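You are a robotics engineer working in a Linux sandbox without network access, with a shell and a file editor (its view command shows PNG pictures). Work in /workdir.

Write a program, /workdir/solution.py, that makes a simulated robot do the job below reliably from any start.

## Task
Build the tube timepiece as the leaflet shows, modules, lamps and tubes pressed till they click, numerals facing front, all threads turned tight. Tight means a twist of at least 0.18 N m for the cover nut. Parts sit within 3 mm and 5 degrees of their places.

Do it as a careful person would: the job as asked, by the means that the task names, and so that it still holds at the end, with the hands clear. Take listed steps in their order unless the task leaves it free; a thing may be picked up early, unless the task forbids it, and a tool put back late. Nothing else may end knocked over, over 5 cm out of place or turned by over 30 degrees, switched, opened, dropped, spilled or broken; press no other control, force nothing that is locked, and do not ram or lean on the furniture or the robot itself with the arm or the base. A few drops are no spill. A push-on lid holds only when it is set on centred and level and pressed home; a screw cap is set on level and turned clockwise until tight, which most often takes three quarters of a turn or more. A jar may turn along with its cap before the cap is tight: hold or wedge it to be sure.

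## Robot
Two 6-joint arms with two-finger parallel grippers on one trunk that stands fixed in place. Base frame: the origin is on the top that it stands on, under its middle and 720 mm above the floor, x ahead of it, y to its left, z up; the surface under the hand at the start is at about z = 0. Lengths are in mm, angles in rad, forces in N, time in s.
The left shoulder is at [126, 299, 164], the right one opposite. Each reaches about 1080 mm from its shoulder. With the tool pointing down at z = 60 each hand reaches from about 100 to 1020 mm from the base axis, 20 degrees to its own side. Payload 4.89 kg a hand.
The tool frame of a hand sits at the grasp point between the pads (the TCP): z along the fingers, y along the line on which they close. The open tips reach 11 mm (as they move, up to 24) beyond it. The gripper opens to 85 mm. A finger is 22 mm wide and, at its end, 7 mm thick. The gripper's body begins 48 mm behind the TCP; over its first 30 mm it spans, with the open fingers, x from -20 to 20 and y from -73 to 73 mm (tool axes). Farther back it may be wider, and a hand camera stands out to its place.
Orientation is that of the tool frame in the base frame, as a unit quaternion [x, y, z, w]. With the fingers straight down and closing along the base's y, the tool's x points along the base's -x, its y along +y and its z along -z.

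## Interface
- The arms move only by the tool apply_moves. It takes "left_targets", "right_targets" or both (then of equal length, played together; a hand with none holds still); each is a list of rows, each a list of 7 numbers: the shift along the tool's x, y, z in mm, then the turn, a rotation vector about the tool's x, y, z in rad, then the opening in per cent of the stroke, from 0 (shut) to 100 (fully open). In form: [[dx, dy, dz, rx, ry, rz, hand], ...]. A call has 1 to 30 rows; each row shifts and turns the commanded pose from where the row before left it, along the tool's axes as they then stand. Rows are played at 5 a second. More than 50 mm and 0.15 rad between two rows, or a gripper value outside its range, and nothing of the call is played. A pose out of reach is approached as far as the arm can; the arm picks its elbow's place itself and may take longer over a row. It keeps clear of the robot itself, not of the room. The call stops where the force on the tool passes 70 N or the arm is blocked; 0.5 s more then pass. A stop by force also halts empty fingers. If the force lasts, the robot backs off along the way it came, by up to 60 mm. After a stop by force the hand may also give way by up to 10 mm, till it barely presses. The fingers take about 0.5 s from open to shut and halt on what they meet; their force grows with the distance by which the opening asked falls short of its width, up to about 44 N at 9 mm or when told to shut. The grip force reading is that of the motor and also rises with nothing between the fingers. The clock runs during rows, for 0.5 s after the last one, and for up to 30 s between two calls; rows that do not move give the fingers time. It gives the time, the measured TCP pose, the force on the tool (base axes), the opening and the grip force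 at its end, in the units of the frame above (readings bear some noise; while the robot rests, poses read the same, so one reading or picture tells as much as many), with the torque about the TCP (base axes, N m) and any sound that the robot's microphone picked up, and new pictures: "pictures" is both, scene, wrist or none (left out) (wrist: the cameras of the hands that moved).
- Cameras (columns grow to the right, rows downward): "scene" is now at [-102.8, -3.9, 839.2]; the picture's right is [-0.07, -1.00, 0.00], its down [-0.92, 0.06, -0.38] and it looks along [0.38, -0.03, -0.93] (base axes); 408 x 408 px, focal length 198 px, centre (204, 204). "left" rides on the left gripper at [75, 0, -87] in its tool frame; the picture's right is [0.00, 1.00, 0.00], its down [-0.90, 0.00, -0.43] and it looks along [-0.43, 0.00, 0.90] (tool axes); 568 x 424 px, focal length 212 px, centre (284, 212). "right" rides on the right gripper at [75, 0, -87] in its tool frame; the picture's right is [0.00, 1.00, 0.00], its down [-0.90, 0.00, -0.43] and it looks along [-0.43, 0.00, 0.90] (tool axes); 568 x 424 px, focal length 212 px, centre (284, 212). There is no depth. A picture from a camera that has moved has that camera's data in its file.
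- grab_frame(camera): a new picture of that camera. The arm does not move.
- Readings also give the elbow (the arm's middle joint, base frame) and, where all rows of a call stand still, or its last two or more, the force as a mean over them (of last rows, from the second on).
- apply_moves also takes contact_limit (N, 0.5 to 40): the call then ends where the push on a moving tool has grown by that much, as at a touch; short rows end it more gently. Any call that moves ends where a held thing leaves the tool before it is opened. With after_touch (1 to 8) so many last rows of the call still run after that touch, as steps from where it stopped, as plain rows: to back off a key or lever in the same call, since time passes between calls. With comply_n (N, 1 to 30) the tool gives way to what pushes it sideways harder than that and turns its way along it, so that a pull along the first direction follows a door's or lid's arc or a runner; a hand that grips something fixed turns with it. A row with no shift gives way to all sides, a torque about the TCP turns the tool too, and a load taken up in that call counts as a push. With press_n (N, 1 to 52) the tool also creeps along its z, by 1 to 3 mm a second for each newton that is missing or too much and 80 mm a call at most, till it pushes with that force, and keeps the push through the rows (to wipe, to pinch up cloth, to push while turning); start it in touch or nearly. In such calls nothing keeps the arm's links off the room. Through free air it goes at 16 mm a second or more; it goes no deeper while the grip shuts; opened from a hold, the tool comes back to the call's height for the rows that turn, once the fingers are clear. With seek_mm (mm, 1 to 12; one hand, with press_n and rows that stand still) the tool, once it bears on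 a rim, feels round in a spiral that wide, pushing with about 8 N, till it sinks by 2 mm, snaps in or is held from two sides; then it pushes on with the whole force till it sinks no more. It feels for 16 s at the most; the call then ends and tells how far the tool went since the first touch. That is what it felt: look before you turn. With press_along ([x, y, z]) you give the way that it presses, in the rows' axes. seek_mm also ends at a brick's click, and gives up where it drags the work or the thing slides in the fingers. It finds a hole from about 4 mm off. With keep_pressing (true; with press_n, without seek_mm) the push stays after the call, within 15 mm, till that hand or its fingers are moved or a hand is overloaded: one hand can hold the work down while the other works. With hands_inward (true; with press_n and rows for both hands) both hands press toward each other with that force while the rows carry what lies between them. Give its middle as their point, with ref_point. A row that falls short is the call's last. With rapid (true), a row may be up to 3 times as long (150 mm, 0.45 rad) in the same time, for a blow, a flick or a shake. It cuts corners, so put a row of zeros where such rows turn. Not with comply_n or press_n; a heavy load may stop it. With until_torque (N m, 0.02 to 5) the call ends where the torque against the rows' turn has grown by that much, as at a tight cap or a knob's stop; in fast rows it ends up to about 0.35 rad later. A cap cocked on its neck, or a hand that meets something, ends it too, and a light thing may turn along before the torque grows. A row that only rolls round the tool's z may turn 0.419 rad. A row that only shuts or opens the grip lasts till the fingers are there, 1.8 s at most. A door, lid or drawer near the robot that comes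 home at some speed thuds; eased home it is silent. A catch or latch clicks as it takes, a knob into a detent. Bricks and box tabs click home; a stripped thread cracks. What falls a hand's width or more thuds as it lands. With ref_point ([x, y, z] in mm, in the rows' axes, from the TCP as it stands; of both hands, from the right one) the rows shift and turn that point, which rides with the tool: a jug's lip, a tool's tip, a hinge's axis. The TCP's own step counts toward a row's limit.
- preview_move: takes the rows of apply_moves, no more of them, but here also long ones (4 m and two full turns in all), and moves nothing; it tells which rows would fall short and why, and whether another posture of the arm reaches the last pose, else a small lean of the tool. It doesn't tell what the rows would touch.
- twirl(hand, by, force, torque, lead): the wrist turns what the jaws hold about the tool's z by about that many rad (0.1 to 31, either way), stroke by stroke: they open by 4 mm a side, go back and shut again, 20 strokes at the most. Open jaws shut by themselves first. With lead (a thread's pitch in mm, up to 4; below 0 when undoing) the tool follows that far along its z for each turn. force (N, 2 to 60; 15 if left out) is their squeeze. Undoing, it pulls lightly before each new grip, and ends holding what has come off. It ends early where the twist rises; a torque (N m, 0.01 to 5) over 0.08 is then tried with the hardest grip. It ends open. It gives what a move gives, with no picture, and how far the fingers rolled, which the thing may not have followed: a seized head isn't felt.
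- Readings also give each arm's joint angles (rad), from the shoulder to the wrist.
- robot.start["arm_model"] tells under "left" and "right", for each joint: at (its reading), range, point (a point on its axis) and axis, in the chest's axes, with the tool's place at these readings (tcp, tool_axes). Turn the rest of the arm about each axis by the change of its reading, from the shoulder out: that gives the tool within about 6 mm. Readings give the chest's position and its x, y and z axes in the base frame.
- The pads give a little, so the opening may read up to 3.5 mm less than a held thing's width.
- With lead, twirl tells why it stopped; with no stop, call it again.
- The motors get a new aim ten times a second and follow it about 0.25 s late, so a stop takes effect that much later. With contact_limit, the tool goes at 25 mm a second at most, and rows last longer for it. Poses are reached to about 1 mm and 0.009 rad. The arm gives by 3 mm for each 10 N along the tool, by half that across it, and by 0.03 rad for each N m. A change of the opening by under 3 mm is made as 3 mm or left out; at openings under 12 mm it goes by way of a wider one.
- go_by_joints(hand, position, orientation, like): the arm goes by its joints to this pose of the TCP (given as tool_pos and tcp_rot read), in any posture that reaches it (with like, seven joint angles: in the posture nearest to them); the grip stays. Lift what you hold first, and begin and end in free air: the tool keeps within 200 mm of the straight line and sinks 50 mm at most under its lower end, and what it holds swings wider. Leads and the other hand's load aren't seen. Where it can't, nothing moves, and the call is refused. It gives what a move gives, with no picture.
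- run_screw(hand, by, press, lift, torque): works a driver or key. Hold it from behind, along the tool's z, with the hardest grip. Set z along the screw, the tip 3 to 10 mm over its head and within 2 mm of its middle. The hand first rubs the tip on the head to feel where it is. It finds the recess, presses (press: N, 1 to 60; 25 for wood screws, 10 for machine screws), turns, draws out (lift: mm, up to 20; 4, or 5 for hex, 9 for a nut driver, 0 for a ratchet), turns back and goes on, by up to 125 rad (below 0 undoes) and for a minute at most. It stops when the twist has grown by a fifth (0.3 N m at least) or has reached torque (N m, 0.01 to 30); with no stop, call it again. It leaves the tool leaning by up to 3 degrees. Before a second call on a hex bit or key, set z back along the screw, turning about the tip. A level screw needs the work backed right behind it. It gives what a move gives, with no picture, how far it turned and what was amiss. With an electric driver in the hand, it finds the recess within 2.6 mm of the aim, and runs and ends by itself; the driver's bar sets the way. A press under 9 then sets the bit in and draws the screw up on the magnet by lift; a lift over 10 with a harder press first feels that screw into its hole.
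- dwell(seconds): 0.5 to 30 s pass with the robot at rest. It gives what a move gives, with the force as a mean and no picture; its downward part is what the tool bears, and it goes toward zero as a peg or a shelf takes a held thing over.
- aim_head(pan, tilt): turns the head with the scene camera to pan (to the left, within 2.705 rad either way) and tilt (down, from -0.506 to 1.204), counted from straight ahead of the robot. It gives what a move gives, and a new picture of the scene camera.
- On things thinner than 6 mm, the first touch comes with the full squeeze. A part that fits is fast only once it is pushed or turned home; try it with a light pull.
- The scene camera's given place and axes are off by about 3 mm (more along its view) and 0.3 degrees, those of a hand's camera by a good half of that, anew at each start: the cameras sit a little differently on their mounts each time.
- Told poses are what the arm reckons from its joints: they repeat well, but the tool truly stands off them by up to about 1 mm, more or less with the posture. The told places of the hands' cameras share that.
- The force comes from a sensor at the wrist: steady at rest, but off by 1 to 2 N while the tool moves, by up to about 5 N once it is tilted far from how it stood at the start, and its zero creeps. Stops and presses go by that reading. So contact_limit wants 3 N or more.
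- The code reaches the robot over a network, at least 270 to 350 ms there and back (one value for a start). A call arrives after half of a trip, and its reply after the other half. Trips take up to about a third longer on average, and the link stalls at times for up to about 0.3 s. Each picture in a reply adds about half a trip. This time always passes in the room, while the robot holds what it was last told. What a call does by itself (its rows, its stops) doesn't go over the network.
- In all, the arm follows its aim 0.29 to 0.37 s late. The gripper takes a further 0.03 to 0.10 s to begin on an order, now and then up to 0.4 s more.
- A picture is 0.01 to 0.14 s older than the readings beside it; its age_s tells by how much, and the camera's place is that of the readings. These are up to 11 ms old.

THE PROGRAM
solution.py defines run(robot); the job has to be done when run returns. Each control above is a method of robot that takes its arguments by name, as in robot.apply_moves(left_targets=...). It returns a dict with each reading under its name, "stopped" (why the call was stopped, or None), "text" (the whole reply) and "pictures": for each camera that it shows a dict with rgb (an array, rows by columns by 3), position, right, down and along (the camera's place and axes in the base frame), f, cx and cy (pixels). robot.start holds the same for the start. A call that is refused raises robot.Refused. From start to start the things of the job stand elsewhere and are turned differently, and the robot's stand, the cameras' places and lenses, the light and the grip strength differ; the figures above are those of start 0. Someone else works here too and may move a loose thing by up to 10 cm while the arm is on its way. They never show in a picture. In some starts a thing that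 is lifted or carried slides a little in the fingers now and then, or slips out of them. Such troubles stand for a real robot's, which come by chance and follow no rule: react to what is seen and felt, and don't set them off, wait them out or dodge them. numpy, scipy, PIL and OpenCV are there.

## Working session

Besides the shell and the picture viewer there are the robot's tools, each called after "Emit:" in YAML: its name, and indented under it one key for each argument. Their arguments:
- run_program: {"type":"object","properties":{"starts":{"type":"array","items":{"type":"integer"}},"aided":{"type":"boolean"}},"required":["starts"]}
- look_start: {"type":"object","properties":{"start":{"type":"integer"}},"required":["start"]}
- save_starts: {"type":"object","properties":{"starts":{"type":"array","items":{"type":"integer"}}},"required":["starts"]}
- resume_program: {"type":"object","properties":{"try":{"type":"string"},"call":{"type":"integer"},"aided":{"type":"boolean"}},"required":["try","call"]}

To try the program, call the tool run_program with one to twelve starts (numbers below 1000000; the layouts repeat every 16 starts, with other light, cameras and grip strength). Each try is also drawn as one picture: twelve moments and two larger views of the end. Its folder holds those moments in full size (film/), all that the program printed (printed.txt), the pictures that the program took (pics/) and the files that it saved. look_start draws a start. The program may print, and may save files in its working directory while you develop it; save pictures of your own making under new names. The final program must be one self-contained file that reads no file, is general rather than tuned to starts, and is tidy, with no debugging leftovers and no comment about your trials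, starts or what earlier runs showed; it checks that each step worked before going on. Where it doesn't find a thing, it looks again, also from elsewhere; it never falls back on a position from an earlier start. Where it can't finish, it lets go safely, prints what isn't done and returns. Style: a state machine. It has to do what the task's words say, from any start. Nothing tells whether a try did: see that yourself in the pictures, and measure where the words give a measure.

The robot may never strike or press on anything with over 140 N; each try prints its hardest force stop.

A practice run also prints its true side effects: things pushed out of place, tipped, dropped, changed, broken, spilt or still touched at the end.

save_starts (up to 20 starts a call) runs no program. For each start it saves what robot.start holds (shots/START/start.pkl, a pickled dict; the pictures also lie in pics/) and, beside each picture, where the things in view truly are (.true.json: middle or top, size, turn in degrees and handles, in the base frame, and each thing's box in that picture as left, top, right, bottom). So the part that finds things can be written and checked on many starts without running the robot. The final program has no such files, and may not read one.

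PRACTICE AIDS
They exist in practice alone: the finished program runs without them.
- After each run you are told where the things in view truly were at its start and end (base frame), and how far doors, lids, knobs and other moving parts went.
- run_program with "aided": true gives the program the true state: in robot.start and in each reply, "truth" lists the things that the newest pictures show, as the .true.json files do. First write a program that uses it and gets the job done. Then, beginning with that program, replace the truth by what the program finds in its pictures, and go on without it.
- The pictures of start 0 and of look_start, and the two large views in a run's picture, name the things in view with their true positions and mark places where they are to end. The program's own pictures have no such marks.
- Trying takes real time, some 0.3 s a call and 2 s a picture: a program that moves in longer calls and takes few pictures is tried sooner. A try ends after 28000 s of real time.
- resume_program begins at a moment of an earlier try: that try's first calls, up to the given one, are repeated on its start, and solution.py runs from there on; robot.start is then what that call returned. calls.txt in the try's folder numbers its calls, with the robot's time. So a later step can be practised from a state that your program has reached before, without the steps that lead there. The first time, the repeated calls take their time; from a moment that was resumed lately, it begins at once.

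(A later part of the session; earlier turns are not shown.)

```bash
cd /workdir; cat src/k_build.py | sed -n 331,653p
```

```text
            if not grasp.pinch.rough:
                raise Trouble(f'the fingers met something on their way to the {thing.kind.name}')
            arm.play([shifted(arm.measured, 3 * Z)])
        arm.grip(0)
        if grasp.pinch.rough:
            grasp.pinch.width = max(arm.gap, 5)
        if abs(arm.gap - grasp.pinch.width) > 2.5:
            raise Trouble(f'the fingers did not close on the {thing.kind.name}')
        self.chart.load, self.pecks, self.setbacks, arm.heard = thing, 0, 0, []
        self.chart.held = self.taken = pose(carry(inverse(arm.measured), tool[:3, 3]) * (1, 0, 1)) @ grasp.held
        if self.engaged:
            return self.screw if thing.kind is NUT else self.press_home
        start = arm.aim
        loose, clear = (backed(start, rise, True) if grasp.slanted else shifted(start, rise * Z) for rise in (9, HOVER))
        stuck = arm.feel(loose, 12, 3)
        print('      weight %.1f'%(unloaded-arm.force[2]))
        if stuck or unloaded - arm.force[2] > 3.5:
            arm.feel(start, 12)
            self.let_go()
            raise Trouble(f'the {thing.kind.name} does not come free')
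        arm.line(clear)
        self.failed.pop()
        return self.bring

    # Setting it in

    def look_past_load(self, from_afar=False):
        """Measures the part in hand, and the plinth or holder that is to take it, in one picture."""
        chart, thing, view = self.chart, self.thing, self.cell.view(self.cell.shoot())
        tool = self.arm.measured
        pivot = pose(carry(tool @ self.taken, self.grasp.pinch.point), tool[:3, :3])
        thing.frame, share = find_held(view, thing.kind, tool @ self.taken, pivot, from_afar)
        overlap = Search(view, chart.bench, []).overlap(thing.kind, thing.frame)
        print('      load %.2f %.2f'%(share,overlap),(inverse(tool)@thing.frame-self.taken)[:3,3],np.degrees(Rotation.from_matrix((inverse(tool)@thing.frame@inverse(self.taken))[:3,:3]).as_rotvec()).round(1),'gap',self.arm.gap)
        if max(share, overlap) < 0.25:
            raise Trouble(f'the {thing.kind.name} does not show in the fingers')
        chart.held = inverse(tool) @ thing.frame
        self.taken = chart.held if from_afar else self.taken
        chart.measure(self.host, view)

    def over(self, height, offset=0.0):
        """The hand's pose that holds the part so high over its place."""
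        level = self.thing.kind is NUT and self.seat is not None
        return aim_for(self.chart.held, shifted(self.place, height * Z + offset), level)

    def bring(self):
        """Carries the part over its place."""
        try:
            self.cell.go(self.arm.hand, self.over(HOVER), self.over(0))
        except Blocked:
            self.patience -= 4
            return self.plan_anew
        if not self.host:
            return self.set_down
        self.look_past_load(from_afar=True)
        if self.host.touched:
            return self.review
        return self.align if distance(self.over(HOVER), self.arm.aim) < 6 else self.bring

    def set_down(self):
        """Lowers the part till it stands on the spare spot."""
        if not self.arm.feel(self.over(8), 5, 4):
            self.arm.feel(shifted(self.arm.aim, -16 * Z))
        return self.release

    def align(self):
        """Holds the part just over its socket, and corrects the hand until one picture shows the two in line.

        After a miss it aims a little to the side. A nut is first aimed beside its stud, to learn the stud's height.
        """
        arm, kind = self.arm, self.thing.kind
        offsets = [4 * arm.aim[:3, 1]] * (kind is NUT) + PECKS
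        if self.pecks >= len(offsets):
            raise Trouble(f'the {kind.name} does not go in')
        offset, ends = offsets[self.pecks], np.outer((1, -1), X) * (kind.radius - 10) * (kind.period > 0)
        for attempt in range(4):
            tool = self.over(kind.entry + 5, offset)
            if attempt and np.allclose(tool, arm.aim, atol=0.004):
                break
            if arm.feel(tool, 6, 8):
                raise Trouble(f'the {kind.name} met something above its seat')
            arm.settle(tool)
            self.look_past_load()
            miss = np.abs(carry(arm.measured @ self.chart.held, ends) - carry(self.place, ends) - offset)[:, :2].max()
            print('      miss %.2f'%miss,self.chart.plinth.frame[:3,3],'%.2f'%yaw_of(self.chart.plinth.frame))
            if miss > 6 or self.host.touched:
                return self.bring
            if miss < 0.4 + 0.1 * attempt + 0.6 * (kind is COVER or kind is NUT and not self.pecks):
                break
        return self.set_in

    def set_in(self):
        """Lowers the part till it touches and tries whether it is in. The socket's rim tells its true height."""
        arm, chart, kind = self.arm, self.chart, self.thing.kind
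        arm.heard, above, self.host.touched = [], arm.aim, True
        arm.feel(shifted(arm.aim, -(self.height + 1.5) * Z))
        touch, inside, in_earnest = self.height, kind.entry - 1.3 if kind is NUT else 3.5, self.pecks or kind is not NUT
        if in_earnest and touch > 3.5:
            arm.press(17 if kind in MODULES else 6)
        if kind is TUBE and self.seat is not None and self.height > inside:
            self.find_keyway()
        height = self.height
        print('      peck',self.pecks,'touch %.1f height %.1f'%(touch,self.height),arm.force,arm.heard,(arm.measured@self.chart.held-self.place)[:2,3])
        sunk = kind is not NUT and height < touch - (0.9 if kind in MODULES else 3)
        self.engaged = bool(in_earnest and (sunk or height < inside))
        if not self.engaged:
            arm.ease()
            self.engaged = arm.feel(above, 3.5) and kind in MODULES
        if self.engaged and self.seat is None:
            return self.release
        if self.engaged:
            return {NUT: self.screw, TUBE: self.face_front}.get(kind, self.press_home)
        if self.seat is not None:
            rise = np.clip(kind.entry - height, -2.5, 2.5) * above[2, :3]
            self.taken, chart.held = shifted(self.taken, rise), shifted(chart.held, rise)
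        self.pecks += 1
        return self.align if self.pecks % 4 else self.bring

    def turn_under_push(self, degrees, step, **options):
        """Turns the hand counterclockwise while it pushes lightly. Returns whether the twist stopped it."""
        arm = self.arm
        count = max(1, round(abs(degrees) / step))
        stop = arm.play([spun(arm.aim, degrees * row / count) for row in range(1, count + 1)], press_n=4,
                        press_along=(-arm.aim[2, :3]).tolist(), **options)
        arm.aim = shifted(arm.aim, ((arm.measured - arm.aim)[2, 3] - arm.GIVE * max(arm.force[2], 0)) * Z)
        return bool(stop)

    def find_keyway(self):
        """Turns the tube to and fro till its key drops in."""
        for degrees in (SWEEP, -2 * SWEEP):
            self.turn_under_push(degrees, 3, until_torque=0.08)
            if self.height < 3.5:
                return

    def press_home(self):
        """Presses the part down; one that snaps in, ever harder till it clicks."""
        arm, kind = self.arm, self.thing.kind
        for force in (18, 25, 32, 39, 46) if kind in SNAPPING else (6, 6, 9, 12):
            if kind not in SNAPPING and self.height > 2:
                arm.feel(shifted(arm.aim, -(self.height + 1.5) * Z))
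            arm.press(force)
            print('      press',force,'height %.1f'%self.height,arm.force,arm.heard)
            if arm.clicked if kind in SNAPPING else self.height < 2:
                arm.ease()
                return self.release
        arm.ease()
        if kind in MODULES:
            return self.press_board
        raise Trouble(f'the {kind.name} does not go home')

    def press_board(self):
        """Loosens the hold on a module that sticks half way, and presses on its board with the fingertips."""
        arm = self.arm
        arm.grip(self.grasp.pinch.width + 3)
        for force in (10, 20, 30, 40, 50):
            arm.press(force)
            print('      board',force,'height %.1f'%self.height,arm.force,arm.heard)
            if arm.clicked:
                break
        arm.ease()
        if not arm.clicked:
            raise Trouble(f'the {self.thing.kind.name} does not click')
        return self.release

    def face_front(self):
        """Feels for both ends of the tube's play in its keyway and leaves it midway."""
        arm, ends = self.arm, []
        arm.ease()
        start = arm.aim
        for sign in (1, -1):
            arm.play(straight(arm.aim, spun(start, sign * 30), 5, 1.2), until_torque=0.06)
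            ends.append(wrap(yaw_of(arm.measured @ inverse(start))))
        print('      ends',np.round(ends,1),arm.heard)
        arm.follow(straight(arm.aim, spun(start, np.mean(ends) if 19 < ends[0] - ends[1] < 32 else 0), 5, 3))
        arm.settle(arm.aim)
        return self.press_home

    def screw(self):
        """Turns the nut down, stroke by stroke, till it is tight."""
        arm, chart = self.arm, self.chart
        chart.plinth.touched = True
        start, depth, opening = on_grid(arm.aim), self.grasp.held[2, 3], self.grasp.pinch.width + RELEASE
        span = max(stroke(self.cell.planner(arm.hand), start, opening), 2 * STROKE)
        for _ in range(3300 // span + 2):
            if self.turn_under_push(-span, 15, until_torque=0.1):
                for _ in range(12):
                    print('      twist %.2f'%arm.twist,'height %.1f'%self.height)
                    if arm.twist > TIGHT:
                        if self.height > 3.5:
                            raise Trouble('the nut jams before it is down')
                        return self.release
                    self.turn_under_push(-4, 2)
            print('      stroke',span,'height %.1f'%self.height,arm.force,arm.twist)
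            level = (arm.measured @ chart.held)[2, 3]
            arm.grip(opening)
            back = wrap(yaw_of(start @ inverse(arm.aim)) - 170) + 170
            arm.play([spun(arm.aim, back * share) for share in np.linspace(0, 1, int(back / 22) + 2)[1:]])
            arm.settle(pose((*start[:2, 3], round(level + depth)), start[:3, :3]))
            chart.held = shifted(chart.held, ((arm.measured @ chart.held)[2, 3] - level) * Z)
            if abs(arm.grip(0) - self.grasp.pinch.width) > 2.5:
                raise Trouble('the nut came off its stud')
        raise Trouble('the nut does not get tight')

    def release(self):
        """Opens the fingers and draws them off the part."""
        arm, thing = self.arm, self.thing
        thing.frame, thing.seated = self.place, self.seat is not None
        self.let_go()
        if thing.seated:
            return self.check
        self.patience, self.failed = self.patience - 20, []
        return self.locate

    def let_go(self):
        arm = self.arm
        self.chart.load, self.engaged = None, False
        arm.grip(self.grasp.pinch.width + RELEASE)
        arm.line(on_grid(backed(arm.aim, HOVER)))
        arm.settle(arm.aim)

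    def check(self):
        """Makes sure that the part has stayed on its seat: by its click if it has one, else by pictures."""
        thing = self.thing
        if not (self.arm.clicked if thing.kind in SNAPPING else self.shows_seated()):
            thing.seated = False
            raise Trouble(f'the {thing.kind.name} is not on its seat')
        self.open.remove(self.seat)
        self.patience, self.failed, self.cell.shunned = PATIENCE, [], []
        return self.choose

    def shows_seated(self):
        """Whether a look from the plinth's front or back shows the part just where it belongs."""
        chart, thing, plinth = self.chart, self.thing, self.chart.plinth
        for side in (-90, 90):
            shot = self.cell.look_at((2 * thing.middle + plinth.middle) / 3, NEAR, 32, side=yaw_of(plinth.frame) + side)
            if shot:
                view = self.cell.view(shot)
                chart.measure(plinth, view, afresh=True)
                solids = solids_of(chart.apart_from(thing))
                _, share = fit([view], thing.kind, thing.frame, (0.7, 0.7, 0.3, 0, 0, 0.3), solids)
                print('      check %.2f'%share,'z %.1f'%(home_in([view], thing.kind, thing.frame, (.2, .2, 3, 0, 0, 0.2), solids)[0]-thing.frame)[2,3])
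                if share > (0.55 if thing.kind is COVER else SURE):
                    return True
        return False

    # Ending, well or not

    def recover(self):
        """Gets the hand clear and takes the work up again where it can."""
        arm, chart = self.arm, self.chart
        self.cell.shunned, self.setbacks = [], self.setbacks + 1
        if chart is None or chart.floor:
            return self.prepare
        if chart.load and arm.gap < self.grasp.pinch.width - 4:
            self.forget_load()
        if chart.load and self.engaged:
            return self.back_out
        if not chart.load and arm.opening == 0:
            arm.grip(self.grasp.opening)
        if arm.aim[2, 3] < 130:
            arm.feel(on_grid(shifted(arm.aim, 45 * Z)), 10, 4)
        arm.settle(on_grid(arm.aim))
        return self.lay_aside if chart.load and self.setbacks > 3 else self.review

    def forget_load(self):
        """Takes the part off the chart, to be looked for round where the hand has lost it."""
        self.hint = (self.arm.measured @ self.chart.held)[:3, 3]
        self.chart.things.remove(self.thing)
        self.chart.load, self.engaged = None, False

    def review(self):
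        """Looks at the plinth, or the holder that is being worked on, to learn whether it has been pushed."""
        chart, eyes = self.chart, []
        host = self.host if chart.load and self.host else chart.plinth
        host.touched = True
        while host.touched and len(eyes) < 3 and (shot := self.cell.look_at(host.middle, 220, 20, eyes)):
            eyes.append(shot.picture['position'])
            chart.measure(host, self.cell.view(shot), afresh=True)
        if host.touched:
            raise Trouble(f'the {host.kind.name} does not show')
        if chart.load:
            return self.plan_anew if self.setbacks > 1 and self.seat is not None else self.bring
        return self.choose if self.thing in chart.things else self.search

    def lay_aside(self):
        """Puts a part that sits badly in the fingers down on the mat, to find and take it anew."""
        self.carry_away()
        self.hint = (self.arm.measured @ self.chart.held)[:3, 3]
        self.put_down()
        self.chart.things.remove(self.thing)
        return self.search

    def back_out(self):
        """Draws a part that would not go home out of its socket. If it sticks, it is left there and taken anew."""
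        arm = self.arm
        arm.ease()
        start = arm.aim
        if arm.opening == 0 and not arm.feel(shifted(start, (self.thing.kind.entry + 5 - self.height) * Z), 3.5):
            self.engaged, self.pecks = False, self.pecks + 1
            return self.align
        arm.feel(start)
        self.thing.frame = shifted(self.place, max(self.height, 0) * Z)
        self.let_go()
        return self.plan

    def carry_away(self):
        """Takes a part that is still in hand over a free spot."""
        arm, chart = self.arm, self.chart
        if chart and chart.load and not self.engaged:
            self.cell.go(arm.hand, shifted(arm.aim, self.free_spot() + HOVER * Z - (arm.aim @ chart.held)[:3, 3]))

    def put_down(self):
        if self.chart and self.chart.load:
            self.arm.feel(shifted(self.arm.aim, -self.arm.aim[2, 3] * Z), 4, 4)
            self.let_go()

    def stand_up(self):
        if self.chart:
            self.cell.park(self.arm.hand)


def run(robot):
    Builder(robot).run()
```

```bash
cd /workdir; cat lg2.sh; ./lg2.sh runs/048_start64 45 70 170
```

```text
#!/bin/sh
# usage: lg2.sh RUNDIR FROM COUNT [width]
sed -n "$2,\$p" /workdir/runs/$1/log.txt | grep -v "^   shot\|  host \|^\[review\|^\[recover\|^\[search\|  weight\|  lag\|  off \|^\[take" | head -$3 | sed 's/ t [0-9.]* call \([0-9]*\) cpu [0-9.]*/ \1/; s/^ *//' | cut -c1-${4:-130}sed: can't read /workdir/runs/runs/048_start64/log.txt: No such file or directory
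```

```bash
cd /workdir; cat src/h_grasp.py; cat src/f_kit.py
```

```text
# ---------------------------------------------------------------- choosing how to take a part

LEANS = (0, 6, -6, 12, -12, 20, -20, 28, -28, 36, -36, 42, -42, 48, -48, 55, -55, 62, -62)
BITES = lattice(np.arange(2, 12.1, 0.5), np.arange(-8, 8.1))
HOVER, RELEASE, SWEEP, STROKE = 55.0, 9.0, 24, 15


@dataclass
class Grasp:
    """A way to take a part and to set it down: held is the part's pose in the tool's frame.

    The hand comes from above or, if slanted, along its fingers.
    """
    hand: str
    pinch: Pinch
    opening: float
    slanted: bool
    held: np.ndarray
    seat: np.ndarray
    cost: float


def spun(frame, degrees):
    """A pose turned about the upright through its origin."""
    return pose(frame[:3, 3], (turn(Z, degrees) @ frame)[:3, :3])


def backed(tool, length, slanted=False):
    """The hand's pose when its open fingers have slid off a part: as near to upward as may be, or straight back."""
    way = -tool[:3, 2] if slanted else Z - tool[2, 1] * tool[:3, 1]
    return shifted(tool, length * way / np.linalg.norm(way))


def holds(thing):
    """The ways in which the fingers can close on a thing as it lies: cost, pinch and its pose in the tool's frame."""
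    ground, (depth, side) = thing.bottom if lean_of(thing.frame) > 5 else 0, BITES.T
    for pinch, flip, lean in itertools.product(thing.kind.pinches, (90, 270), LEANS):
        square = pose(pinch.point) @ turn(Z, pinch.azimuth) @ turn(Y, -pinch.elevation) @ turn(Z, flip) @ DOWN
        x, slope, z = (thing.frame @ square)[2, :3]
        if abs(slope) > (0.1 if thing.kind.period == 0 else 0.5):
            continue
        tilt = wrap(lean + np.degrees(np.arctan2(-x, -z)))
        local = square @ turn(Y, tilt)
        quality = np.minimum(depth, 11 - np.abs(side)) + 0.05 * (depth - np.abs(side))
        for frame, floor in ((local, pinch.floor), (thing.frame @ local, ground + 1.3)):
            dip = 11 * abs(frame[2, 0]) + (pinch.width / 2 + 12) * abs(frame[2, 1])
            quality[frame[2, 3] + depth * frame[2, 2] + side * frame[2, 0] - dip < floor - 0.11] = 0
        best = np.argmax(quality)
        if quality[best] >= 2:
            local = local @ pose((side[best], 0, depth[best] - tip_reach(pinch.width)))
            cost = pinch.cost + abs(lean) + abs(tilt) + 60 * abs(slope) + 10 * max(3.5 - quality[best], 0)
            yield cost, pinch, inverse(local)


def rough_holds(thing):
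    """More ways to close on a thing, that go only by its outline as the fingers come down on it."""
    points, found = carry(thing.frame, thing.kind.points), []
    for yaw, lean, aside in itertools.product(range(0, 360, 15), (0, 15, -15, 32, -32), (0, 7, -7, 14, -14)):
        tool = pose(thing.middle) @ turn(Z, yaw) @ DOWN @ turn(Y, lean) @ pose(aside * X)
        between = carry(inverse(tool), points)
        between = between[np.abs(between[:, 0]) < 9]
        if len(between) > 3 and np.ptp(between[:, 1]) < 58:
            (_, left, top), (_, width, height) = between.min(0), np.ptp(between, axis=0)
            for share in (0.9, 0.7, 0.5, 0.25):
                origin = (0, left + width / 2, top + min(share * height, 20) - tip_reach(width))
                found.append((abs(lean) / 2 + abs(aside) + width + 60 * (1 - share),
                              Pinch(thing.kind.middle, 0, width, 0, firm=False, rough=True),
                              inverse(tool @ pose(origin)) @ thing.frame))
    return found


def shortage(planner, tools, opening, wanted):
    """The cost of lacking room at these poses; infinite where one of them is not free."""
    cost = 0
    for tool, least in zip(tools, wanted):
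        own, things = planner.room(tool, opening)
        if own < -14 or things < least:
            return np.inf
        cost = max(cost, 1.5 * max(14 - own, 0) + 3 * max(-own, 0) + 5 * max(least + 3 - things, 0) * (least > 1))
    return cost


def picking_cost(planner, thing, tool, pinch):
    """The cost of coming down on a part, the opening to do it with, and whether to come slanted."""
    best, spares = (np.inf, 0, False), ((26, 0), (13, 12), (8, 20)) if pinch.rough else ((13, 0), (8, 8))
    for slanted, (spare, cost) in itertools.product((False, True), spares):
        cost += 4 * slanted
        if cost < best[0] and (not slanted or thing.bottom < 2 and lean_of(tool @ DOWN) > 15):
            tools = [backed(tool, length, slanted) for length in (0, 5, 14, 30, HOVER)]
            cost += shortage(planner, tools, pinch.width + spare, (0.6, 2, 2.5, 3, 5))
            best = min(best, (cost, pinch.width + spare, slanted))
    return best


def stroke(planner, tool, opening, limit=300):
    """How far the tool can turn clockwise from here."""
    return next((angle - STROKE for angle in range(STROKE, limit + 1, STROKE)
                 if min(planner.room(spun(tool, -angle), opening)) < 1.5), limit)


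def working_turns(planner, kind, tool, opening):
    """The turns by which the hand works a part into its seat."""
    if kind is NUT:
        return -np.arange(stroke(planner, tool, opening), 0, -2 * STROKE)[::-1]
    return SWEEP * np.array([0.5, 1, -0.5, -1] if kind is TUBE else [])


def setting_cost(planner, kind, tool, pinch, plinth):
    """The cost of setting a part down with the tool at this pose: on the plinth if one is given."""
    opening, lean = pinch.width + RELEASE, lean_of(tool @ DOWN)
    tools = [shifted(tool, height * Z) for height in (0, 10, 30, HOVER)]
    if plinth is None:
        return shortage(planner, tools, opening, (0.5, 3, 5, 5)) if lean < 70 and abs(tool[2, 1]) < 0.3 else np.inf
    cost = shortage(planner, tools, opening, (0.5, 1.5, 3, 5)) if lean < (1 if kind is NUT else 50) else np.inf
    turns = working_turns(planner, kind, tool, opening) if cost < np.inf else []
    if kind is NUT:
        cost += -6000 / turns[-1] if len(turns) > 2 else np.inf
    if kind is TUBE:
        cost = max(cost, shortage(planner, [spun(tool, angle) for angle in turns], opening, (0, 0, 0, 0)))
    return cost + np.linalg.norm((carry(tool, CAMERA) - plinth[:3, 3])[:2]) / 20


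def best_seat(planner, kind, pinch, held, seats, plinth, limit=np.inf, known=None):
    """The cheapest of the seats, each a cost and a pose, for a part that is held so. None if all exceed the limit."""
    best, known, grip = None, {} if known is None else known, inverse(held)
    for cost, seat in seats:
        if cost < limit:
            key = (planner.hand, pinch.width, *(np.round((seat @ grip)[:3].ravel(), 2) + 0))
            if key not in known:
                known[key] = setting_cost(planner, kind, seat @ grip, pinch, plinth)
            if cost + known[key] < limit:
                limit, best = cost + known[key], seat
    return limit, best


def best_grasp(planners, thing, seats, plinth, active, failed=(), ways=holds):
    """The cheapest way to bring a thing to one of the seats, or None. Poses like those that failed cost more."""
    best, known = None, {}
    for cost, pinch, held in sorted(ways(thing), key=lambda hold: hold[0]):
        for hand, planner in planners.items():
            limit, tool = best.cost if best else np.inf, thing.frame @ inverse(held)
            if cost + 12 * (plinth is not None) < limit and (pinch.firm or plinth is None):
                pick_cost, *approach = picking_cost(planner, thing, tool, pinch)
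                spent = cost + pick_cost + 6 * (hand != active) + sum(20 * (angle_between(tool, other) < 20)
                                                                      for other in failed)
                if spent < limit:
                    set_cost, seat = best_seat(planner, thing.kind, pinch, held, seats, plinth, limit - spent, known)
                    best = best if seat is None else Grasp(hand, pinch, *approach, held, seat, spent + set_cost)
    return best


def leading_on(planners, kind, places, seats, plinth):
    """Those of the places from which one hold brings a part to a seat, with a share of its cost added to theirs."""
    known, firm = {}, [hold for hold in holds(Thing(kind, places[0][1])) if hold[1].firm]
    ways = sorted(((cost + best_seat(planner, kind, pinch, held, seats, plinth, known=known)[0], planner, pinch, held)
                   for cost, pinch, held in firm for planner in planners.values()), key=lambda way: way[0])
    for cost, place in places:
        onward = (spent + picking_cost(planner, Thing(kind, place), place @ inverse(held), pinch)[0]
                  for spent, planner, pinch, held in ways if spent < np.inf)
        onward = next((spent for spent in onward if spent < np.inf), None) if lean_of(place) < 5 else None
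        if onward is not None:
            yield cost + onward / 2, place


def turned(seat, step):
    """A seat at each of the turns at which a part may sit in it."""
    return [spun(seat, angle) for angle in range(0, 360, step)]


# ---------------------------------------------------------------- the kit

@dataclass
class Pinch:
    """Where the fingers may take a part: a point, the way they close, the width, and how low they may reach.

    One that is not firm serves only to set the part down elsewhere. A rough one takes it however it comes.
    """
    point: tuple
    azimuth: float
    width: float
    floor: float
    cost: float = 0.0
    firm: bool = True
    elevation: float = 0.0
    rough: bool = False


@dataclass(eq=False)
class Kind:
    """The shape of a thing. Its origin is at the middle of its foot, its front is toward -y.

    It is found by its key colour. Period is the turn after which it looks the same, 0 if it is round.
    Tips are the turns about x at which it can lie, and entry is how far above its seat it meets the socket.
    """
    name: str
    key: str
    solids: list
    holes: tuple = ()
    period: int = 360
    tips: tuple = (0,)
    pinches: tuple = ()
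    entry: float = 0.0
    glass: tuple = ()

    def edges(self, eye):
        return np.vstack([silhouette(solid, eye) for solid in self.solids if solid.edged]
                         + [hole for hole in self.holes if eye[2] > hole[0, 2]])

    def at(self, frame):
        return [solid.moved(frame) for solid in self.solids]

    @cached_property
    def corners(self):
        return np.vstack([solid.corners() for solid in (*self.solids, *self.glass)])

    @cached_property
    def points(self):
        return np.vstack([solid.points() for solid in (*self.solids, *self.glass)])

    @cached_property
    def middle(self):
        return (self.corners.min(0) + self.corners.max(0)) / 2

    @cached_property
    def keynote(self):
        """The middle of the part of it that has the key colour."""
        return next(solid for solid in self.solids if solid.colour == self.key).frame[:3, 3]

    @cached_property
    def radius(self):
        return np.linalg.norm(self.corners - self.middle, axis=1).max()

    def lying(self, tip):
        """Its pose when it lies so on level ground, with its middle over the origin."""
        frame = turn(X, tip) @ pose(-self.middle)
        return shifted(frame, -carry(frame, self.corners)[:, 2].min() * Z)


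def module(name, colour, length, plug, components, pinches):
    solids = [block(0, 0, plug, 6, 0, 7, 'black'), block(0, 0, length, 24, 7, 8.6, colour),
              block(2.8 - length / 2, -9.2, 5.6, 5.6, 8.6, 8.65, 'white', edged=False), *components]
    corner = segment((-length / 2, -4, 8.6), (8 - length / 2, -12, 8.6), X + Y, 'white')
    by_ends = Pinch((0, 0, 7.8), 0, length, -99, 30, firm=False)
    return Kind(name, colour, solids, (corner,), tips=(0, 38, -38, 125, -125, 180), pinches=(*pinches, by_ends), entry=7)


def all_round(width, length, *levels):
    """Pinches of a round part: from every side at some heights, each with its floor, and end to end.

    Only those at the first height are firm.
    """
    return (*[Pinch((0, 0, height), azimuth, width, floor, 10 * index, index == 0)
              for index, (height, floor) in enumerate(levels) for azimuth in range(0, 180, 15)],
            *[Pinch((x, 0, length / 2), -90, length, -99, 150 + abs(x), False, 90) for x in (0, 7, -7)])


BOARD, ROW, BACK, HOLDER_TOP, SUNK = 27.6, -19.0, 24.0, 14.0, 7.0
TUBE_PLACES, LAMP_PLACES, STUD_PLACES = (-88, -62, -13, 13, 62, 88), (-37.5, 37.5), (-120, 120)
MODULE_PLACES = ((-75, 'red', 54.5, 39.4), (0, 'blue', 48.6, 31.4), (70, 'purple', 40.5, 23.4))
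COVER_BORES = (*[(x, 11) for x in TUBE_PLACES], *[(x, 6.8) for x in LAMP_PLACES], *[(x, 3.6) for x in STUD_PLACES])

PLINTH = Kind('plinth', 'green', [
    block(0, 0, 272, 90, 0, 26, 'wood', edged=False), block(0, 0, 262, 80, 26, BOARD, 'green'),
    *[block(x, BACK, pad, 28.5, BOARD, BOARD + 0.1, colour) for x, colour, pad, _ in MODULE_PLACES],
    *[block(x, BACK, socket, 11.4, BOARD, 35.6, 'dark') for x, _, _, socket in MODULE_PLACES],
    *[cylinder(x, ROW, 11, BOARD, 36.6, 'white') for x in TUBE_PLACES],
    *[cylinder(x, ROW, 7, BOARD, 36.2, 'white') for x in LAMP_PLACES],
    *[cylinder(x, ROW, 3, BOARD, 51.6, edged=False) for x in STUD_PLACES]],
    (*[circle(x, ROW, 36.6, 3.9, 'black', 90, 140) for x in TUBE_PLACES],
     *[circle(x, ROW, 36.2, 2.5, 'black') for x in LAMP_PLACES]))
SUPPLY = module('supply module', 'red', 50, 33,
                [block(12, 0, 16, 16, 8.6, 17, 'metal'), cylinder(-8, 2, 5, 8.6, 18.6, 'metal')],
                (Pinch((3.5, 1, 13), 0, 33, 9.6), Pinch((7, 0, 13), 90, 16, 9.6, 35)))
CONTROLLER = module('controller module', 'blue', 44, 25,
                    [block(8, 0, 20, 16, 8.6, 16.5, 'metal'), block(-10, 2, 8, 8, 8.6, 9.6, 'dark')],
                    (Pinch((8, 0, 13.5), 0, 20, 10.4), Pinch((4, 0, 13), 90, 16, 9.6, 15)))
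TIMEKEEPER = module('timekeeper module', 'purple', 36, 17, [cylinder(5, 0, 9.6, 8.6, 16.7, 'metal')],
                    tuple(Pinch((5, 0, 13), azimuth, 19.4, 9.6, cost)
                          for azimuth, cost in ((0, 0), (90, 5), (45, 10), (135, 10))))
SPACER = Kind('spacer', 'brass', [cylinder(0, 0, 6.6, 0, 11.4, 'brass')],
              period=0, tips=(0, 90), pinches=all_round(13.4, 11.8, (7, 2), (9.5, -7)), entry=23)
COVER = Kind('cover', 'dark', [block(0, 0, 262, 38, 0, 4, 'dark', bores=COVER_BORES)],
             tuple(circle(x, 0, z, radius, 'any') for x, radius in COVER_BORES for z in (0, 4)), period=180,
             pinches=tuple(Pinch((x, 0, z), 90, 38, z - 3.5, abs(x) + 9 * (z - 2))
                           for x in (0, 25, -25) for z in (2, 4.3)), entry=12)
NUT = Kind('nut', 'cream', [cylinder(0, 0, 7, 0, 4.5, 'brass'), cylinder(0, 0, 12.6, 4.5, 14.6, 'cream')],
           (circle(0, 0, 14.6, 3.1, 'black'),), period=0, tips=(0, 90, 180), pinches=all_round(25.8, 14.6, (9.5, 2.5), (9.5, -7)),
           entry=8.6)
LAMP = Kind('lamp', 'orange', [cylinder(0, 0, 2, 0, 7, edged=False), cylinder(0, 0, 6, 7, 28.8, 'white'),
                               cylinder(0, 0, 2.7, 28.8, 40.5, 'orange')],
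            period=0, tips=(90,), pinches=all_round(12.1, 42.5, (23, 16), (24, 8.5), (24, 6)), entry=7)
TUBE = Kind('tube', 'black', [
    cylinder(0, 0, 3.5, 0, 7, edged=False), cylinder(0, 0, 9.3, 7, 15, 'black'),
    cylinder(0, 0, 6.5, 15, 47.6, 'black', edged=False), cylinder(0, 0, 7.25, 47.6, 48, 'mica')],
    period=0, tips=(90,), pinches=all_round(18, 64, (46, 36.5), (38, 15)), entry=7.2,
    glass=(cylinder(0, 0, 9.1, 15, 64),))
TUBE_HOLDER = Kind('tube holder', 'grey', [block(0, 0, 190, 88, 0, HOLDER_TOP, 'grey')],
                   tuple(circle(x, y, HOLDER_TOP, radius, 'black') for y in (-26, 26)
                         for x, radius in ((-75, 5.9), (-25, 5.9), (25, 5.9), (75, 3.25))))
MODULE_HOLDER = Kind('module holder', 'grey', [block(0, 0, 215, 36, 0, HOLDER_TOP, 'grey')], period=180)
COVER_REST = Kind('cover rest', 'brass', [block(0, 0, 184, 14, 0, 6, 'brass'),
                                          *[block(x, 0, 14, 50, 0, 12, 'brass') for x in (-85, 85)]], period=180)
SLOTS = {TUBE: lattice((-75, -25, 25), (-26, 26), [SUNK]), LAMP: lattice([75], (-26, 26), [SUNK]),
         SUPPLY: [(73, 0, SUNK)], CONTROLLER: [(3, 0, SUNK)], TIMEKEEPER: [(-75, 0, SUNK)]}
FULL_HOLDER = replace(TUBE_HOLDER, solids=TUBE_HOLDER.solids + [solid for slot in SLOTS[TUBE]
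                                                                for solid in TUBE.at(pose(slot))])
MODULES = (SUPPLY, CONTROLLER, TIMEKEEPER)
TOPS = {PLINTH: (BOARD, 36.4), COVER: (4,), TUBE_HOLDER: (HOLDER_TOP,), MODULE_HOLDER: (HOLDER_TOP,)}
REST_TOP = 12.0

SEATS = [*[(kind, upright(x, BACK, 28.6)) for kind, (x, *_) in zip(MODULES, MODULE_PLACES)],
         *[(SPACER, upright(x, ROW, BOARD)) for x in STUD_PLACES], (COVER, upright(0, ROW, 39.6)),
         *[(NUT, upright(x, ROW, 43.6)) for x in STUD_PLACES], *[(LAMP, upright(x, ROW, 29.4)) for x in LAMP_PLACES],
         *[(TUBE, upright(x, ROW, 29.7)) for x in TUBE_PLACES]]
KIT = Counter(kind for kind, _ in SEATS)


@dataclass(eq=False)
class Thing:
    """A thing on the bench. Merit tells how well it fits the pictures; touched, that it may have slid since."""
    kind: Kind
    frame: np.ndarray
    merit: float = 0.0
    seated: bool = False
    touched: bool = False

    @property
    def middle(self):
        return carry(self.frame, self.kind.middle)

    @property
    def bottom(self):
        return carry(self.frame, self.kind.corners)[:, 2].min()


def solids_of(things, glass=False):
    return [solid.moved(thing.frame) for thing in things for solid in (*thing.kind.solids, *thing.kind.glass * glass)]
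```

```bash
cd /workdir; ./lg2.sh 048_start64 45 75 170
```

```text
bring: DROP supply module at [ 478. -146.  210.]
UNCHARTED supply module [([417.0, -60.0, 9.0], 178)]
supply module [416. -59.   8.] 0.85(z19 t180 y0) 0.47(z16 t125 y-106) 0.48(z16 t125 y74) 0.75(z0 t0 y-107) 0.72(z7 t0 y-106)
supply module [417. -58.   8.] 0.83(z19 t180 y-117) 0.58(z0 t0 y-105) 0.41(z16 t125 y-107) 0.40(z16 t125 y73) 0.53(z7 t0 y-105)
level 0.83 free 0.90 lean 178
[locate] 103 supply module [417.11 -60.41  18.08] y-80 t178 m0.90
[plan] 103 right seat 0 cost 57 lean 167/12 open 46
[plan_detour] 103 right seat None cost 406 lean 48/46 open 63
hover 0.8871908089065428 [0.86 0.18 0.  ] 0.06277553447568322
[set_down] 119 
supply module [264. -63.   8.] 0.50(z16 t125 y-154) 0.46(z16 t125 y27)
level 0.50 free 0.87 lean 114
[locate] 130 supply module [268.41 -69.52  13.6 ] y-156 t114 m0.87
[plan] 130 right seat None cost 406 lean 114/46 open 63
[plan_detour] 130 right seat None cost 195 lean 6/68 open 46
hover 0.8213614412526705 [-0.07 -0.14  0.  ] 0.09752762941606147
take: the fingers met something on their way to the supply module
supply module [263. -62.   8.] 0.53(z16 t125 y-156) 0.53(z16 t125 y26)
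level 0.53 free 0.80 lean 114
[locate] 152 supply module [268.47 -70.07  14.19] y26 t114 m0.80
[plan] 152 right seat None cost 195 lean 138/68 open 46
[plan_detour] 152 right seat None cost 215 lean 6/68 open 46
hover 0.7171652816869543 [ 0.06 -0.21  0.  ] 0.7880185233404645
take: the fingers met something on their way to the supply module
supply module [264. -62.   8.] 0.57(z16 t125 y-155) 0.55(z16 t125 y26)
level 0.57 free 0.83 lean 115
[locate] 174 supply module [268.57 -70.04  14.1 ] y-155 t115 m0.83
[plan] 174 right seat None cost 215 lean 138/68 open 46
[plan_rough] 174 right seat None cost 222 lean 0/0 open 47
[set_down] 189 
supply module [264. -65.   8.] 0.56(z16 t125 y-152) 0.53(z16 t125 y28)
level 0.56 free 0.86 lean 114
[locate] 200 supply module [269.6  -72.03  13.68] y-150 t114 m0.86
[plan] 200 right seat None cost 222 lean 1/0 open 47
[plan_detour] 200 right seat None cost 194 lean 6/68 open 46
hover 0.7588381644136855 [ 0.08 -0.19  0.  ] 0.34586664581150983
take: the fingers met something on their way to the supply module
supply module [264. -65.   8.] 0.59(z16 t125 y-151) 0.60(z16 t125 y29)
level 0.60 free 0.77 lean 113
[locate] 222 supply module [269.54 -72.46  14.07] y30 t113 m0.77
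[plan] 222 right seat None cost 194 lean 140/68 open 46
[plan_detour] 222 right seat None cost 213 lean 6/67 open 46
hover 0.7202132100911017 [-0.07 -0.04  0.  ] 1.0338626364370962
take: the fingers met something on their way to the supply module
supply module [264. -65.   8.] 0.62(z16 t125 y-152) 0.62(z16 t125 y29)
level 0.62 free 0.85 lean 113
[locate] 244 supply module [269.91 -72.5   13.7 ] y-151 t113 m0.85
[plan] 244 right seat None cost 213 lean 140/67 open 46
[plan_rough] 244 right seat None cost 220 lean 0/0 open 46
[set_down] 259 
supply module [265. -64.   8.] 0.58(z16 t125 y-152) 0.58(z16 t125 y30)
level 0.58 free 0.79 lean 113
[locate] 270 supply module [269.86 -71.83  13.99] y29 t113 m0.79
[plan] 270 right seat None cost 220 lean 134/0 open 46
[plan_detour] 270 right seat None cost 193 lean 6/67 open 46
hover 0.7243401314115401 [0.34 0.18 0.  ] 0.17384859694874194
take: the fingers met something on their way to the supply module
GIVEUP supply module
controller module [ 405. -252.    8.] 0.00(z0 t0 y-90) 0.78(z7 t0 y-92) 0.58(z14 t0 y-90) 0.00(z2 t38 y-105) 0.45(z16 t38 y-90) 0.47(z16 t125 y-92)
level 0.78 free 0.77 lean 1
[locate] 286 controller module [ 404.38 -255.37    7.  ] y-92 t0 m0.78
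[plan] 286 right seat 1 cost 6 lean 0/0 open 33
hover 0.7699686127125465 [-0.18  0.2   0.  ] 0.44423131664171966
bring: DROP controller module at [296. -12. 113.]
UNCHARTED controller module [([346.0, -81.0, 15.0], 157)]
controller module [331. -86.   8.] 0.00(z7 t0 y-15) 0.00(z0 t0 y-30) 0.00(z2 t38 y-15) 0.00(z16 t180 y0) 0.00(z2 t38 y0) 0.00(z16 t125 y-15)
controller module [348. -82.   8.] 0.75(z16 t180 y0) 0.48(z16 t125 y-179) 0.49(z16 t125 y1)
controller module [346. -79.   8.] 0.60(z16 t180 y0) 0.52(z32 t180 y0) 0.52(z0 t0 y-163) 0.44(z16 t125 y24) 0.44(z16 t125 y-157) 0.47(z16 t0 y105)
level 0.60 free 0.88 lean 157
[locate] 323 controller module [341.95 -81.34  21.25] y-170 t157 m0.88
[plan] 323 right seat 1 cost 6 lean 157/0 open 33
[plan_detour] 323 right seat 1 cost 6 lean 157/0 open 33
[plan_rough] 323 right seat None cost 336 lean 0/0 open 56
[set_down] 338 
UNCHARTED controller module [([168.0, -122.0, 9.0], 180)]
```

```bash
cd /workdir; for d in runs/047_* runs/048_*; do awk -v d=$d '/^\[locate\]/{loc=$0} /^\[plan(_detour)?\]/{pl=$0} /^\[take\]|^take:/{ if (loc ~ /module/ && loc ~ / t1[01][0-9] /) print substr(d,6,3), substr(d,15), substr(pl,index(pl,"cost")), substr(loc,index(loc,"module")-10,60), substr($0,1,20)}' $d/log.txt; done | sed 's/  */ /g' | cut -c1-130 | awk 'NR<=400' > /tmp/o.txt; grep -c . /tmp/o.txt; grep ^047 /tmp/o.txt | head -20; grep ^048 /tmp/o.txt | grep -v "take:" | head -20
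```

```text
159
047 60 cost 189 lean 6/62 open 32 imekeeper module [ 279.38 -115.85 12.91] y-180 t108 m0.85 [take] t 2284.8 call
047 60 cost 189 lean 6/62 open 32 imekeeper module [ 279.38 -115.85 12.91] y-180 t108 m0.85 take: the fingers me
047 60 cost 192 lean 62/46 open 49 imekeeper module [ 279.61 -116.36 13.29] y1 t108 m0.72 [take] t 2353.0 call
048 64 cost 195 lean 6/68 open 46 .7 supply module [268.41 -69.52 13.6 ] y-156 t114 m0.87 [take] t 297.2 call 
048 64 cost 215 lean 6/68 open 46 .7 supply module [268.47 -70.07 14.19] y26 t114 m0.80 [take] t 335.4 call 
048 64 cost 215 lean 138/68 open 46 .8 supply module [268.57 -70.04 14.1 ] y-155 t115 m0.83 [take] t 401.7 call 
048 64 cost 194 lean 6/68 open 46 .4 supply module [269.6 -72.03 13.68] y-150 t114 m0.86 [take] t 439.1 call 
048 64 cost 213 lean 6/67 open 46 .4 supply module [269.54 -72.46 14.07] y30 t113 m0.77 [take] t 476.7 call 
048 64 cost 213 lean 140/67 open 46 .8 supply module [269.91 -72.5 13.7 ] y-151 t113 m0.85 [take] t 542.3 call 
048 64 cost 193 lean 6/67 open 46 .8 supply module [269.86 -71.83 13.99] y29 t113 m0.79 [take] t 580.3 call 
048 64 cost 197 lean 12/63 open 33 ontroller module [ 167.4 -125. 13.95] y83 t115 m0.82 [take] t 791.3 call 
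048 64 cost 197 lean 12/63 open 33 ontroller module [ 167.64 -125.05 13.95] y83 t115 m0.82 [take] t 855.7 call 
048 64 cost 197 lean 12/64 open 33 ontroller module [ 168.66 -124.03 13.65] y90 t116 m0.82 [take] t 897.5 call 
048 64 cost 197 lean 12/64 open 33 ontroller module [ 169.33 -124.18 13.65] y90 t116 m0.82 [take] t 964.8 call 
048 64 cost 197 lean 12/64 open 33 ontroller module [ 169.33 -124.18 13.65] y90 t116 m0.82 [take] t 1030.3 call
048 64 cost 197 lean 12/64 open 33 ontroller module [ 169.33 -124.18 13.65] y90 t116 m0.82 [take] t 1092.6 call
048 64 cost 190 lean 12/57 open 32 imekeeper module [294.02 34.76 13.39] y-4 t109 m0.87 [take] t 1311.9 call
048 64 cost 190 lean 12/57 open 32 imekeeper module [293.73 34.67 13.44] y-4 t109 m0.86 [take] t 1375.8 call
048 64 cost 188 lean 12/56 open 32 imekeeper module [295.52 33.8 13.03] y176 t108 m0.80 [take] t 1444.1 call
048 64 cost 188 lean 154/56 open 32 imekeeper module [295.6 34.21 13.34] y-5 t109 m0.86 [take] t 1507.0 call
048 64 cost 189 lean 12/57 open 32 imekeeper module [295.56 33.92 13.45] y-4 t109 m0.82 [take] t 1576.4 call
048 64 cost 189 lean 12/57 open 32 imekeeper module [295.46 34.01 13. ] y-5 t109 m0.84 [take] t 1646.5 call
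048 65 cost 288 lean 6/0 open 49 .3 supply module [ 315.87 -388.71 14.79] y119 t116 m0.77 [take] t 485.9 call 
```

```bash
cd /workdir; cat src/d_body.py; cat src/j_cell.py
```

```text
# ---------------------------------------------------------------- moving the robot

class Trouble(Exception):
    """A step did not go as it should; the state machine decides how to go on."""


class Blocked(Trouble):
    """The arm has no way to where it should go; it has not moved."""


def told_pose(reply, hand):
    return pose(reply[hand + '_tool_pos'], Rotation.from_quat(reply[hand + '_tcp_rot']).as_matrix())


def on_grid(tool):
    """The nearest pose that the arm can take: it moves in steps of 1 mm and half a degree."""
    result = pose(np.round(tool[:3, 3]), tool[:3, :3])
    if lean_of(tool @ DOWN) < 0.3:
        result[:3, :3] = (turn(Z, np.round(2 * yaw_of(tool @ DOWN)) / 2) @ DOWN)[:3, :3]
    return result


class Arm:
    """One arm. It keeps track of the pose that it was last told to take."""
    GIVE = 0.35

    def __init__(self, robot, hand):
        self.robot, self.hand, self.reply = robot, hand, robot.start
        self.aim = self.measured
        self.opening = min(self.gap, 85.0)
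        self.heard = []

    @property
    def measured(self):
        return told_pose(self.reply, self.hand)

    @property
    def joints(self):
        return np.delete(self.reply[self.hand + '_joint angles'], 2)

    @property
    def gap(self):
        return self.reply[self.hand + '_finger_gap']

    @property
    def force(self):
        return np.array(self.reply[self.hand + '_ft_force'])

    @property
    def twist(self):
        return self.reply[self.hand + '_torque'][2]

    @property
    def clicked(self):
        """Whether the last that was heard is a part snapping in, and not one popping out."""
        return self.heard[-1:] == ['snap']

    def rows(self, path):
        rows = []
        for start, goal in zip([self.aim, *path], path):
            step = inverse(start) @ goal
            spin = Rotation.from_matrix(step[:3, :3]).as_rotvec()
            rows.append([*step[:3, 3].tolist(), *spin.tolist(), float(min(self.opening / 0.85, 100))])
        return {self.hand + '_targets': rows}

    def play(self, path, **options):
        """Plays the poses as rows. Returns why the arm stopped short, or None."""
        for first in range(0, len(path), 30):
            batch = path[first:first + 30]
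            self.reply = self.robot.apply_moves(**self.rows(batch), **options)
            self.heard += re.findall('snap|pop', ' '.join(re.findall('heard: (.*)', self.reply['text'])))
            stop = self.reply['stopped']
            if stop and 'measured one' in stop:
                self.aim = self.measured
            elif stop:
                self.aim = self.nearest([self.aim, *batch])
            else:
                self.aim = batch[-1]
            if stop:
                return stop
        return None

    def nearest(self, path):
        fine = [tool for a, b in zip(path, path[1:]) for tool in [a, *straight(a, b, 0.25, 0.25)]]
        measured = self.measured
        return min(fine, key=lambda tool: distance(tool, measured) + angle_between(tool, measured))

    def near_aim(self, tolerance):
        return distance(self.aim, self.measured) < tolerance and angle_between(self.aim, self.measured) < tolerance / 2

    def follow(self, path):
        """Goes along a path through free air and makes sure that it got there."""
        stop = self.play(path)
        if not stop and not self.near_aim(3):
            print('      lag',(self.measured-self.aim)[:3,3],angle_between(self.aim,self.measured),len(path))
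            stop = self.rest(2)
        if not stop and not self.near_aim(3) and self.near_aim(15):
            print('      off',(self.measured-self.aim)[:3,3],angle_between(self.aim,self.measured))
            self.settle(self.aim)
        if stop or not self.near_aim(3):
            self.aim = self.measured
            raise Trouble(f'the {self.hand} arm stopped short: {stop or "it was held back"}')

    def line(self, goal, step=40.0):
        self.follow(straight(self.aim, goal, step))

    def rest(self, rows=1, **options):
        return self.play([self.aim] * rows, **options)

    def grip(self, opening):
        self.opening = opening
        self.rest()
        return self.gap

    def feel(self, goal, force=4.0, step=1.5):
        """Moves straight toward the goal until it touches. Returns whether it touched."""
        return bool(self.play(straight(self.aim, goal, step), contact_limit=force))

    def press(self, force, rows=5, **options):
        """Pushes straight down and keeps the push."""
        along = (-self.aim[2, :3]).tolist()
        self.rest(rows, press_n=force, press_along=along, **options)
        drift = self.measured[:3, 3] - self.GIVE * max(self.force[2], 0) * Z - self.aim[:3, 3]
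        self.aim = shifted(self.aim, drift if 'seek_mm' in options else drift * Z)

    def ease(self):
        """Takes the push off without leaving the touch."""
        self.play([shifted(self.aim, (self.measured - self.aim)[2, 3] * Z)] * 2)

    def settle(self, tool):
        """Takes a nearby pose as an absolute aim, which ends any doubt about the pose last told."""
        q = joints_for(self.hand, tool)
        try:
            self.reply = self.robot.go_by_joints(
                hand=self.hand, position=tool[:3, 3].tolist(), like=np.insert(q, 2, 0).tolist(),
                orientation=Rotation.from_matrix(tool[:3, :3]).as_quat().tolist())
            self.aim = self.measured if self.reply['stopped'] else tool
        except self.robot.Refused:
            self.play(straight(self.aim, tool, 40))
            self.aim = self.aim if self.near_aim(3) else self.measured

    def balks_at(self, path, beyond=()):
        """The first pose of a path, or of the stops beyond it, that the robot finds out of reach; else None."""
        stops = [*path[::-1 - len(path) // (30 - len(beyond))][::-1], *beyond]
        try:
            short = re.search(r'fall short: row (\d+)', self.robot.preview_move(**self.rows(stops))['text'])
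        except self.robot.Refused:
            return None
        return stops[int(short[1]) - 1] if short else None


# ---------------------------------------------------------------- the robot at its bench

NEAR, WIDE = 170.0, 330.0


@dataclass
class Shot:
    """A picture of a hand's camera, with how the robot stood."""
    hand: str
    picture: dict
    tool: np.ndarray
    blockers: list


class Cell:
    """The robot, with what it has learnt of its cameras and of the bench."""

    def __init__(self, robot):
        self.robot, self.chart = robot, None
        self.arms = {hand: Arm(robot, hand) for hand in HANDS}
        self.lenses = {hand: self.told_lens(hand) for hand in HANDS}
        self.arm, self.parked, self.shunned = self.arms[HANDS[0]], set(), []

    @property
    def joints(self):
        return {hand: arm.joints for hand, arm in self.arms.items()}

    def told_lens(self, hand):
        """A hand camera's pose in the tool's frame and its zoom, before calibration."""
        return inverse(told_pose(self.robot.start, hand)) @ camera_pose(self.robot.start['pictures'][hand]), 1.0

    def planner(self, hand, *without):
        other = PARKED if self.parked else self.arms[HANDS[hand == 'right']].joints
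        solids = solids_of(self.chart.apart_from(*without), glass=True)
        shunned = [joints for whose, joints in self.shunned if whose == hand and joints is not None]
        return Planner(hand, other, self.chart.bench, solids, self.chart.floor, shunned)

    def way(self, arm, stops, load=None, *without):
        """A free way to the first of the stops, such that the robot itself accepts it and the further stops.

        Postures at which this fails are shunned from then on.
        """
        for _ in range(5):
            planner = self.planner(arm.hand, *without)
            escape = planner.escape(arm.aim, arm.opening, load)
            path = planner.route([arm.aim, *escape][-1], stops[0], arm.opening, load)
            balk = stops[0] if path is None else arm.balks_at(escape + path, stops[1:])
            if balk is None:
                return escape + path
            print('      balk',arm.hand,'no route' if path is None else 'refused',balk[:3,3],joints_for(arm.hand,balk),np.round(planner.room(balk,arm.opening,load)))
            self.shunned.append((arm.hand, joints_for(arm.hand, balk)))
            if any(distance(balk, stop) + angle_between(balk, stop) < 15 for stop in stops):
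                break
        raise Blocked(f'no free way for the {arm.hand} arm')

    def travel(self, arm, *stops):
        """Goes to the first of the stops; with a part in hand, at half the speed."""
        path = self.way(arm, stops, self.chart.load_points)
        if self.chart.load:
            path = [tool for start, goal in zip([arm.aim, *path], path) for tool in straight(start, goal, 23.5, 8.1)]
        arm.follow(path)

    def park(self, hand):
        if hand not in self.parked:
            try:
                self.travel(self.arms[hand], forward(hand, PARKED)[0])
            except Blocked:
                raise Trouble(f'the {hand} arm cannot stand up') from None
            self.parked.add(hand)

    def go(self, hand, tool, *beyond):
        """Takes this hand to a pose through free air, with the other arm parked, if it can go on from there."""
        self.park(HANDS[hand == 'right'])
        self.arm = self.arms[hand]
        self.parked.discard(hand)
        self.travel(self.arm, on_grid(tool), *beyond)
        self.arm.settle(on_grid(tool))

    def overview(self, pan):
        picture = self.robot.aim_head(pan=pan, tilt=1.15)['pictures']['scene']
        return View(picture, camera_pose(picture), robot_solids(self.joints))

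    def shoot(self):
        arm = self.arm
        arm.rest(pictures='wrist')
        if self.chart.load:
            self.chart.load.frame = arm.measured @ self.chart.held
        fingers = [solid.moved(arm.measured) for solid in hand_solids(arm.gap)]
        return Shot(arm.hand, arm.reply['pictures'][arm.hand], arm.measured,
                    robot_solids(self.joints, arm.hand) + fingers)

    def view(self, shot):
        mount, zoom = self.lenses[shot.hand]
        view = View(shot.picture, shot.tool @ mount, shot.blockers, zoom)
        view.balance(self.chart.bench, solids_of(self.chart.things, glass=True))
        return view

    def vantages(self, hands, target, reach, slant, dislike):
        """Free poses from which a hand's camera sees the target, the most fitting first."""
        options = []
        for hand, azimuth, lean, stretch in itertools.product(hands, range(0, 360, 15), (0, 12, -12, 24, -20, 36),
                                                              (1, 1.2, 1.5)):
            aside = np.clip(slant + lean, 12, 27)
            tool = turn(Z, azimuth) @ DOWN @ turn(Y, aside - slant - lean)
            ray = reach * stretch * carry(turn(Y, -aside), Z)
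            tool = shifted(tool, target - carry(tool, CAMERA + ray))
            q = joints_for(hand, tool)
            if q is not None:
                effort = 5 * np.abs(q - self.arms[hand].joints).max() + 15 * (hand in self.parked)
                options.append((abs(lean) + 60 * (stretch - 1) + effort + dislike(carry(tool, CAMERA)), hand, tool))
        planners = {hand: self.planner(hand) for hand in hands}
        for _, hand, tool in sorted(options, key=lambda option: option[0]):
            own, things = planners[hand].room(tool, self.arms[hand].opening, self.chart.load_points)
            if own > 10 and things > 18 and planners[hand].sees(tool, target):
                yield hand, tool

    def look_at(self, target, reach=NEAR, slant=20, earlier=(), side=None, hands=HANDS):
        """A picture of the target, or None. It is taken slant degrees from overhead, from a given side if
        there is one, and else from another direction than the earlier cameras."""
        def dislike(eye):
            ways = [(other - target) / np.linalg.norm(other - target) for other in (eye, *earlier)]
            if side is not None:
                return abs(wrap(np.degrees(np.arctan2(ways[0][1], ways[0][0])) - side))
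            return sum(3 * max(40 - np.degrees(np.arccos(min(ways[0] @ way, 1))), 0) for way in ways[1:])

        hands = [self.arm.hand] if self.chart.load else hands
        for hand, tool in itertools.islice(self.vantages(hands, np.array(target, float), reach, slant, dislike), 3):
            try:
                self.go(hand, tool)
                return self.shoot()
            except Trouble as trouble:
                print(f'{trouble}; trying another place to look from')
        return None

    def calibrate(self, hand):
        """Learns how a hand's camera sits on its mount from several pictures of the plinth."""
        plinth, shots = self.chart.plinth, []
        for place, reach, slant in ((0, 300, 10), (-50, NEAR, 30), (50, NEAR, 30), (0, 210, 35)):
            eyes = [shot.picture['position'] for shot in shots]
            shot = self.look_at(carry(plinth.frame, (place, 0, BOARD)), reach, slant, eyes, hands=[hand])
            if shot:
                shots.append(shot)
                self.chart.measure(plinth, self.view(shot), afresh=True)
        if len(shots) < 3:
            raise Trouble(f'the {hand} camera gets no view of the plinth')
        mount, zoom = self.lenses[hand]
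        plinth.frame = upright(*plinth.frame[:2, 3], 0, yaw_of(plinth.frame))
        for reaches in ((6, 4, 3), (3, 2, 1.25)):
            sights = [(view, visible_edges(view, PLINTH, plinth.frame),
                       lambda p, camera=view.frame: np.diag([1 + p[9] / 100, 1 + p[9] / 100, 1, 1])
                       @ inverse(camera @ nudge(p)) @ plinth.frame @ upright(p[6], p[7], 0, p[8]))
                      for view in map(self.view, shots)]
            p, share, _ = register(sights, (2, 2, 3.5, 0.25, 0.25, 0.25, 3, 3, 1, 0.3), reaches)
            mount, zoom = self.lenses[hand] = mount @ nudge(p), zoom * (1 + p[9] / 100)
            plinth.frame = plinth.frame @ upright(p[6], p[7], 0, p[8])
        print(hand, 'lens', mount[:3, 3]-CAMERA, np.degrees(Rotation.from_matrix((inverse(self.told_lens(hand)[0])@mount)[:3, :3]).as_rotvec()), '%.4f %.2f'%(zoom, share), plinth.frame[:2,3],'%.2f'%yaw_of(plinth.frame))
        if share < 0.4:
            self.lenses[hand] = self.told_lens(hand)
            raise Trouble(f'the pictures of the {hand} camera do not agree')
        return shots
```

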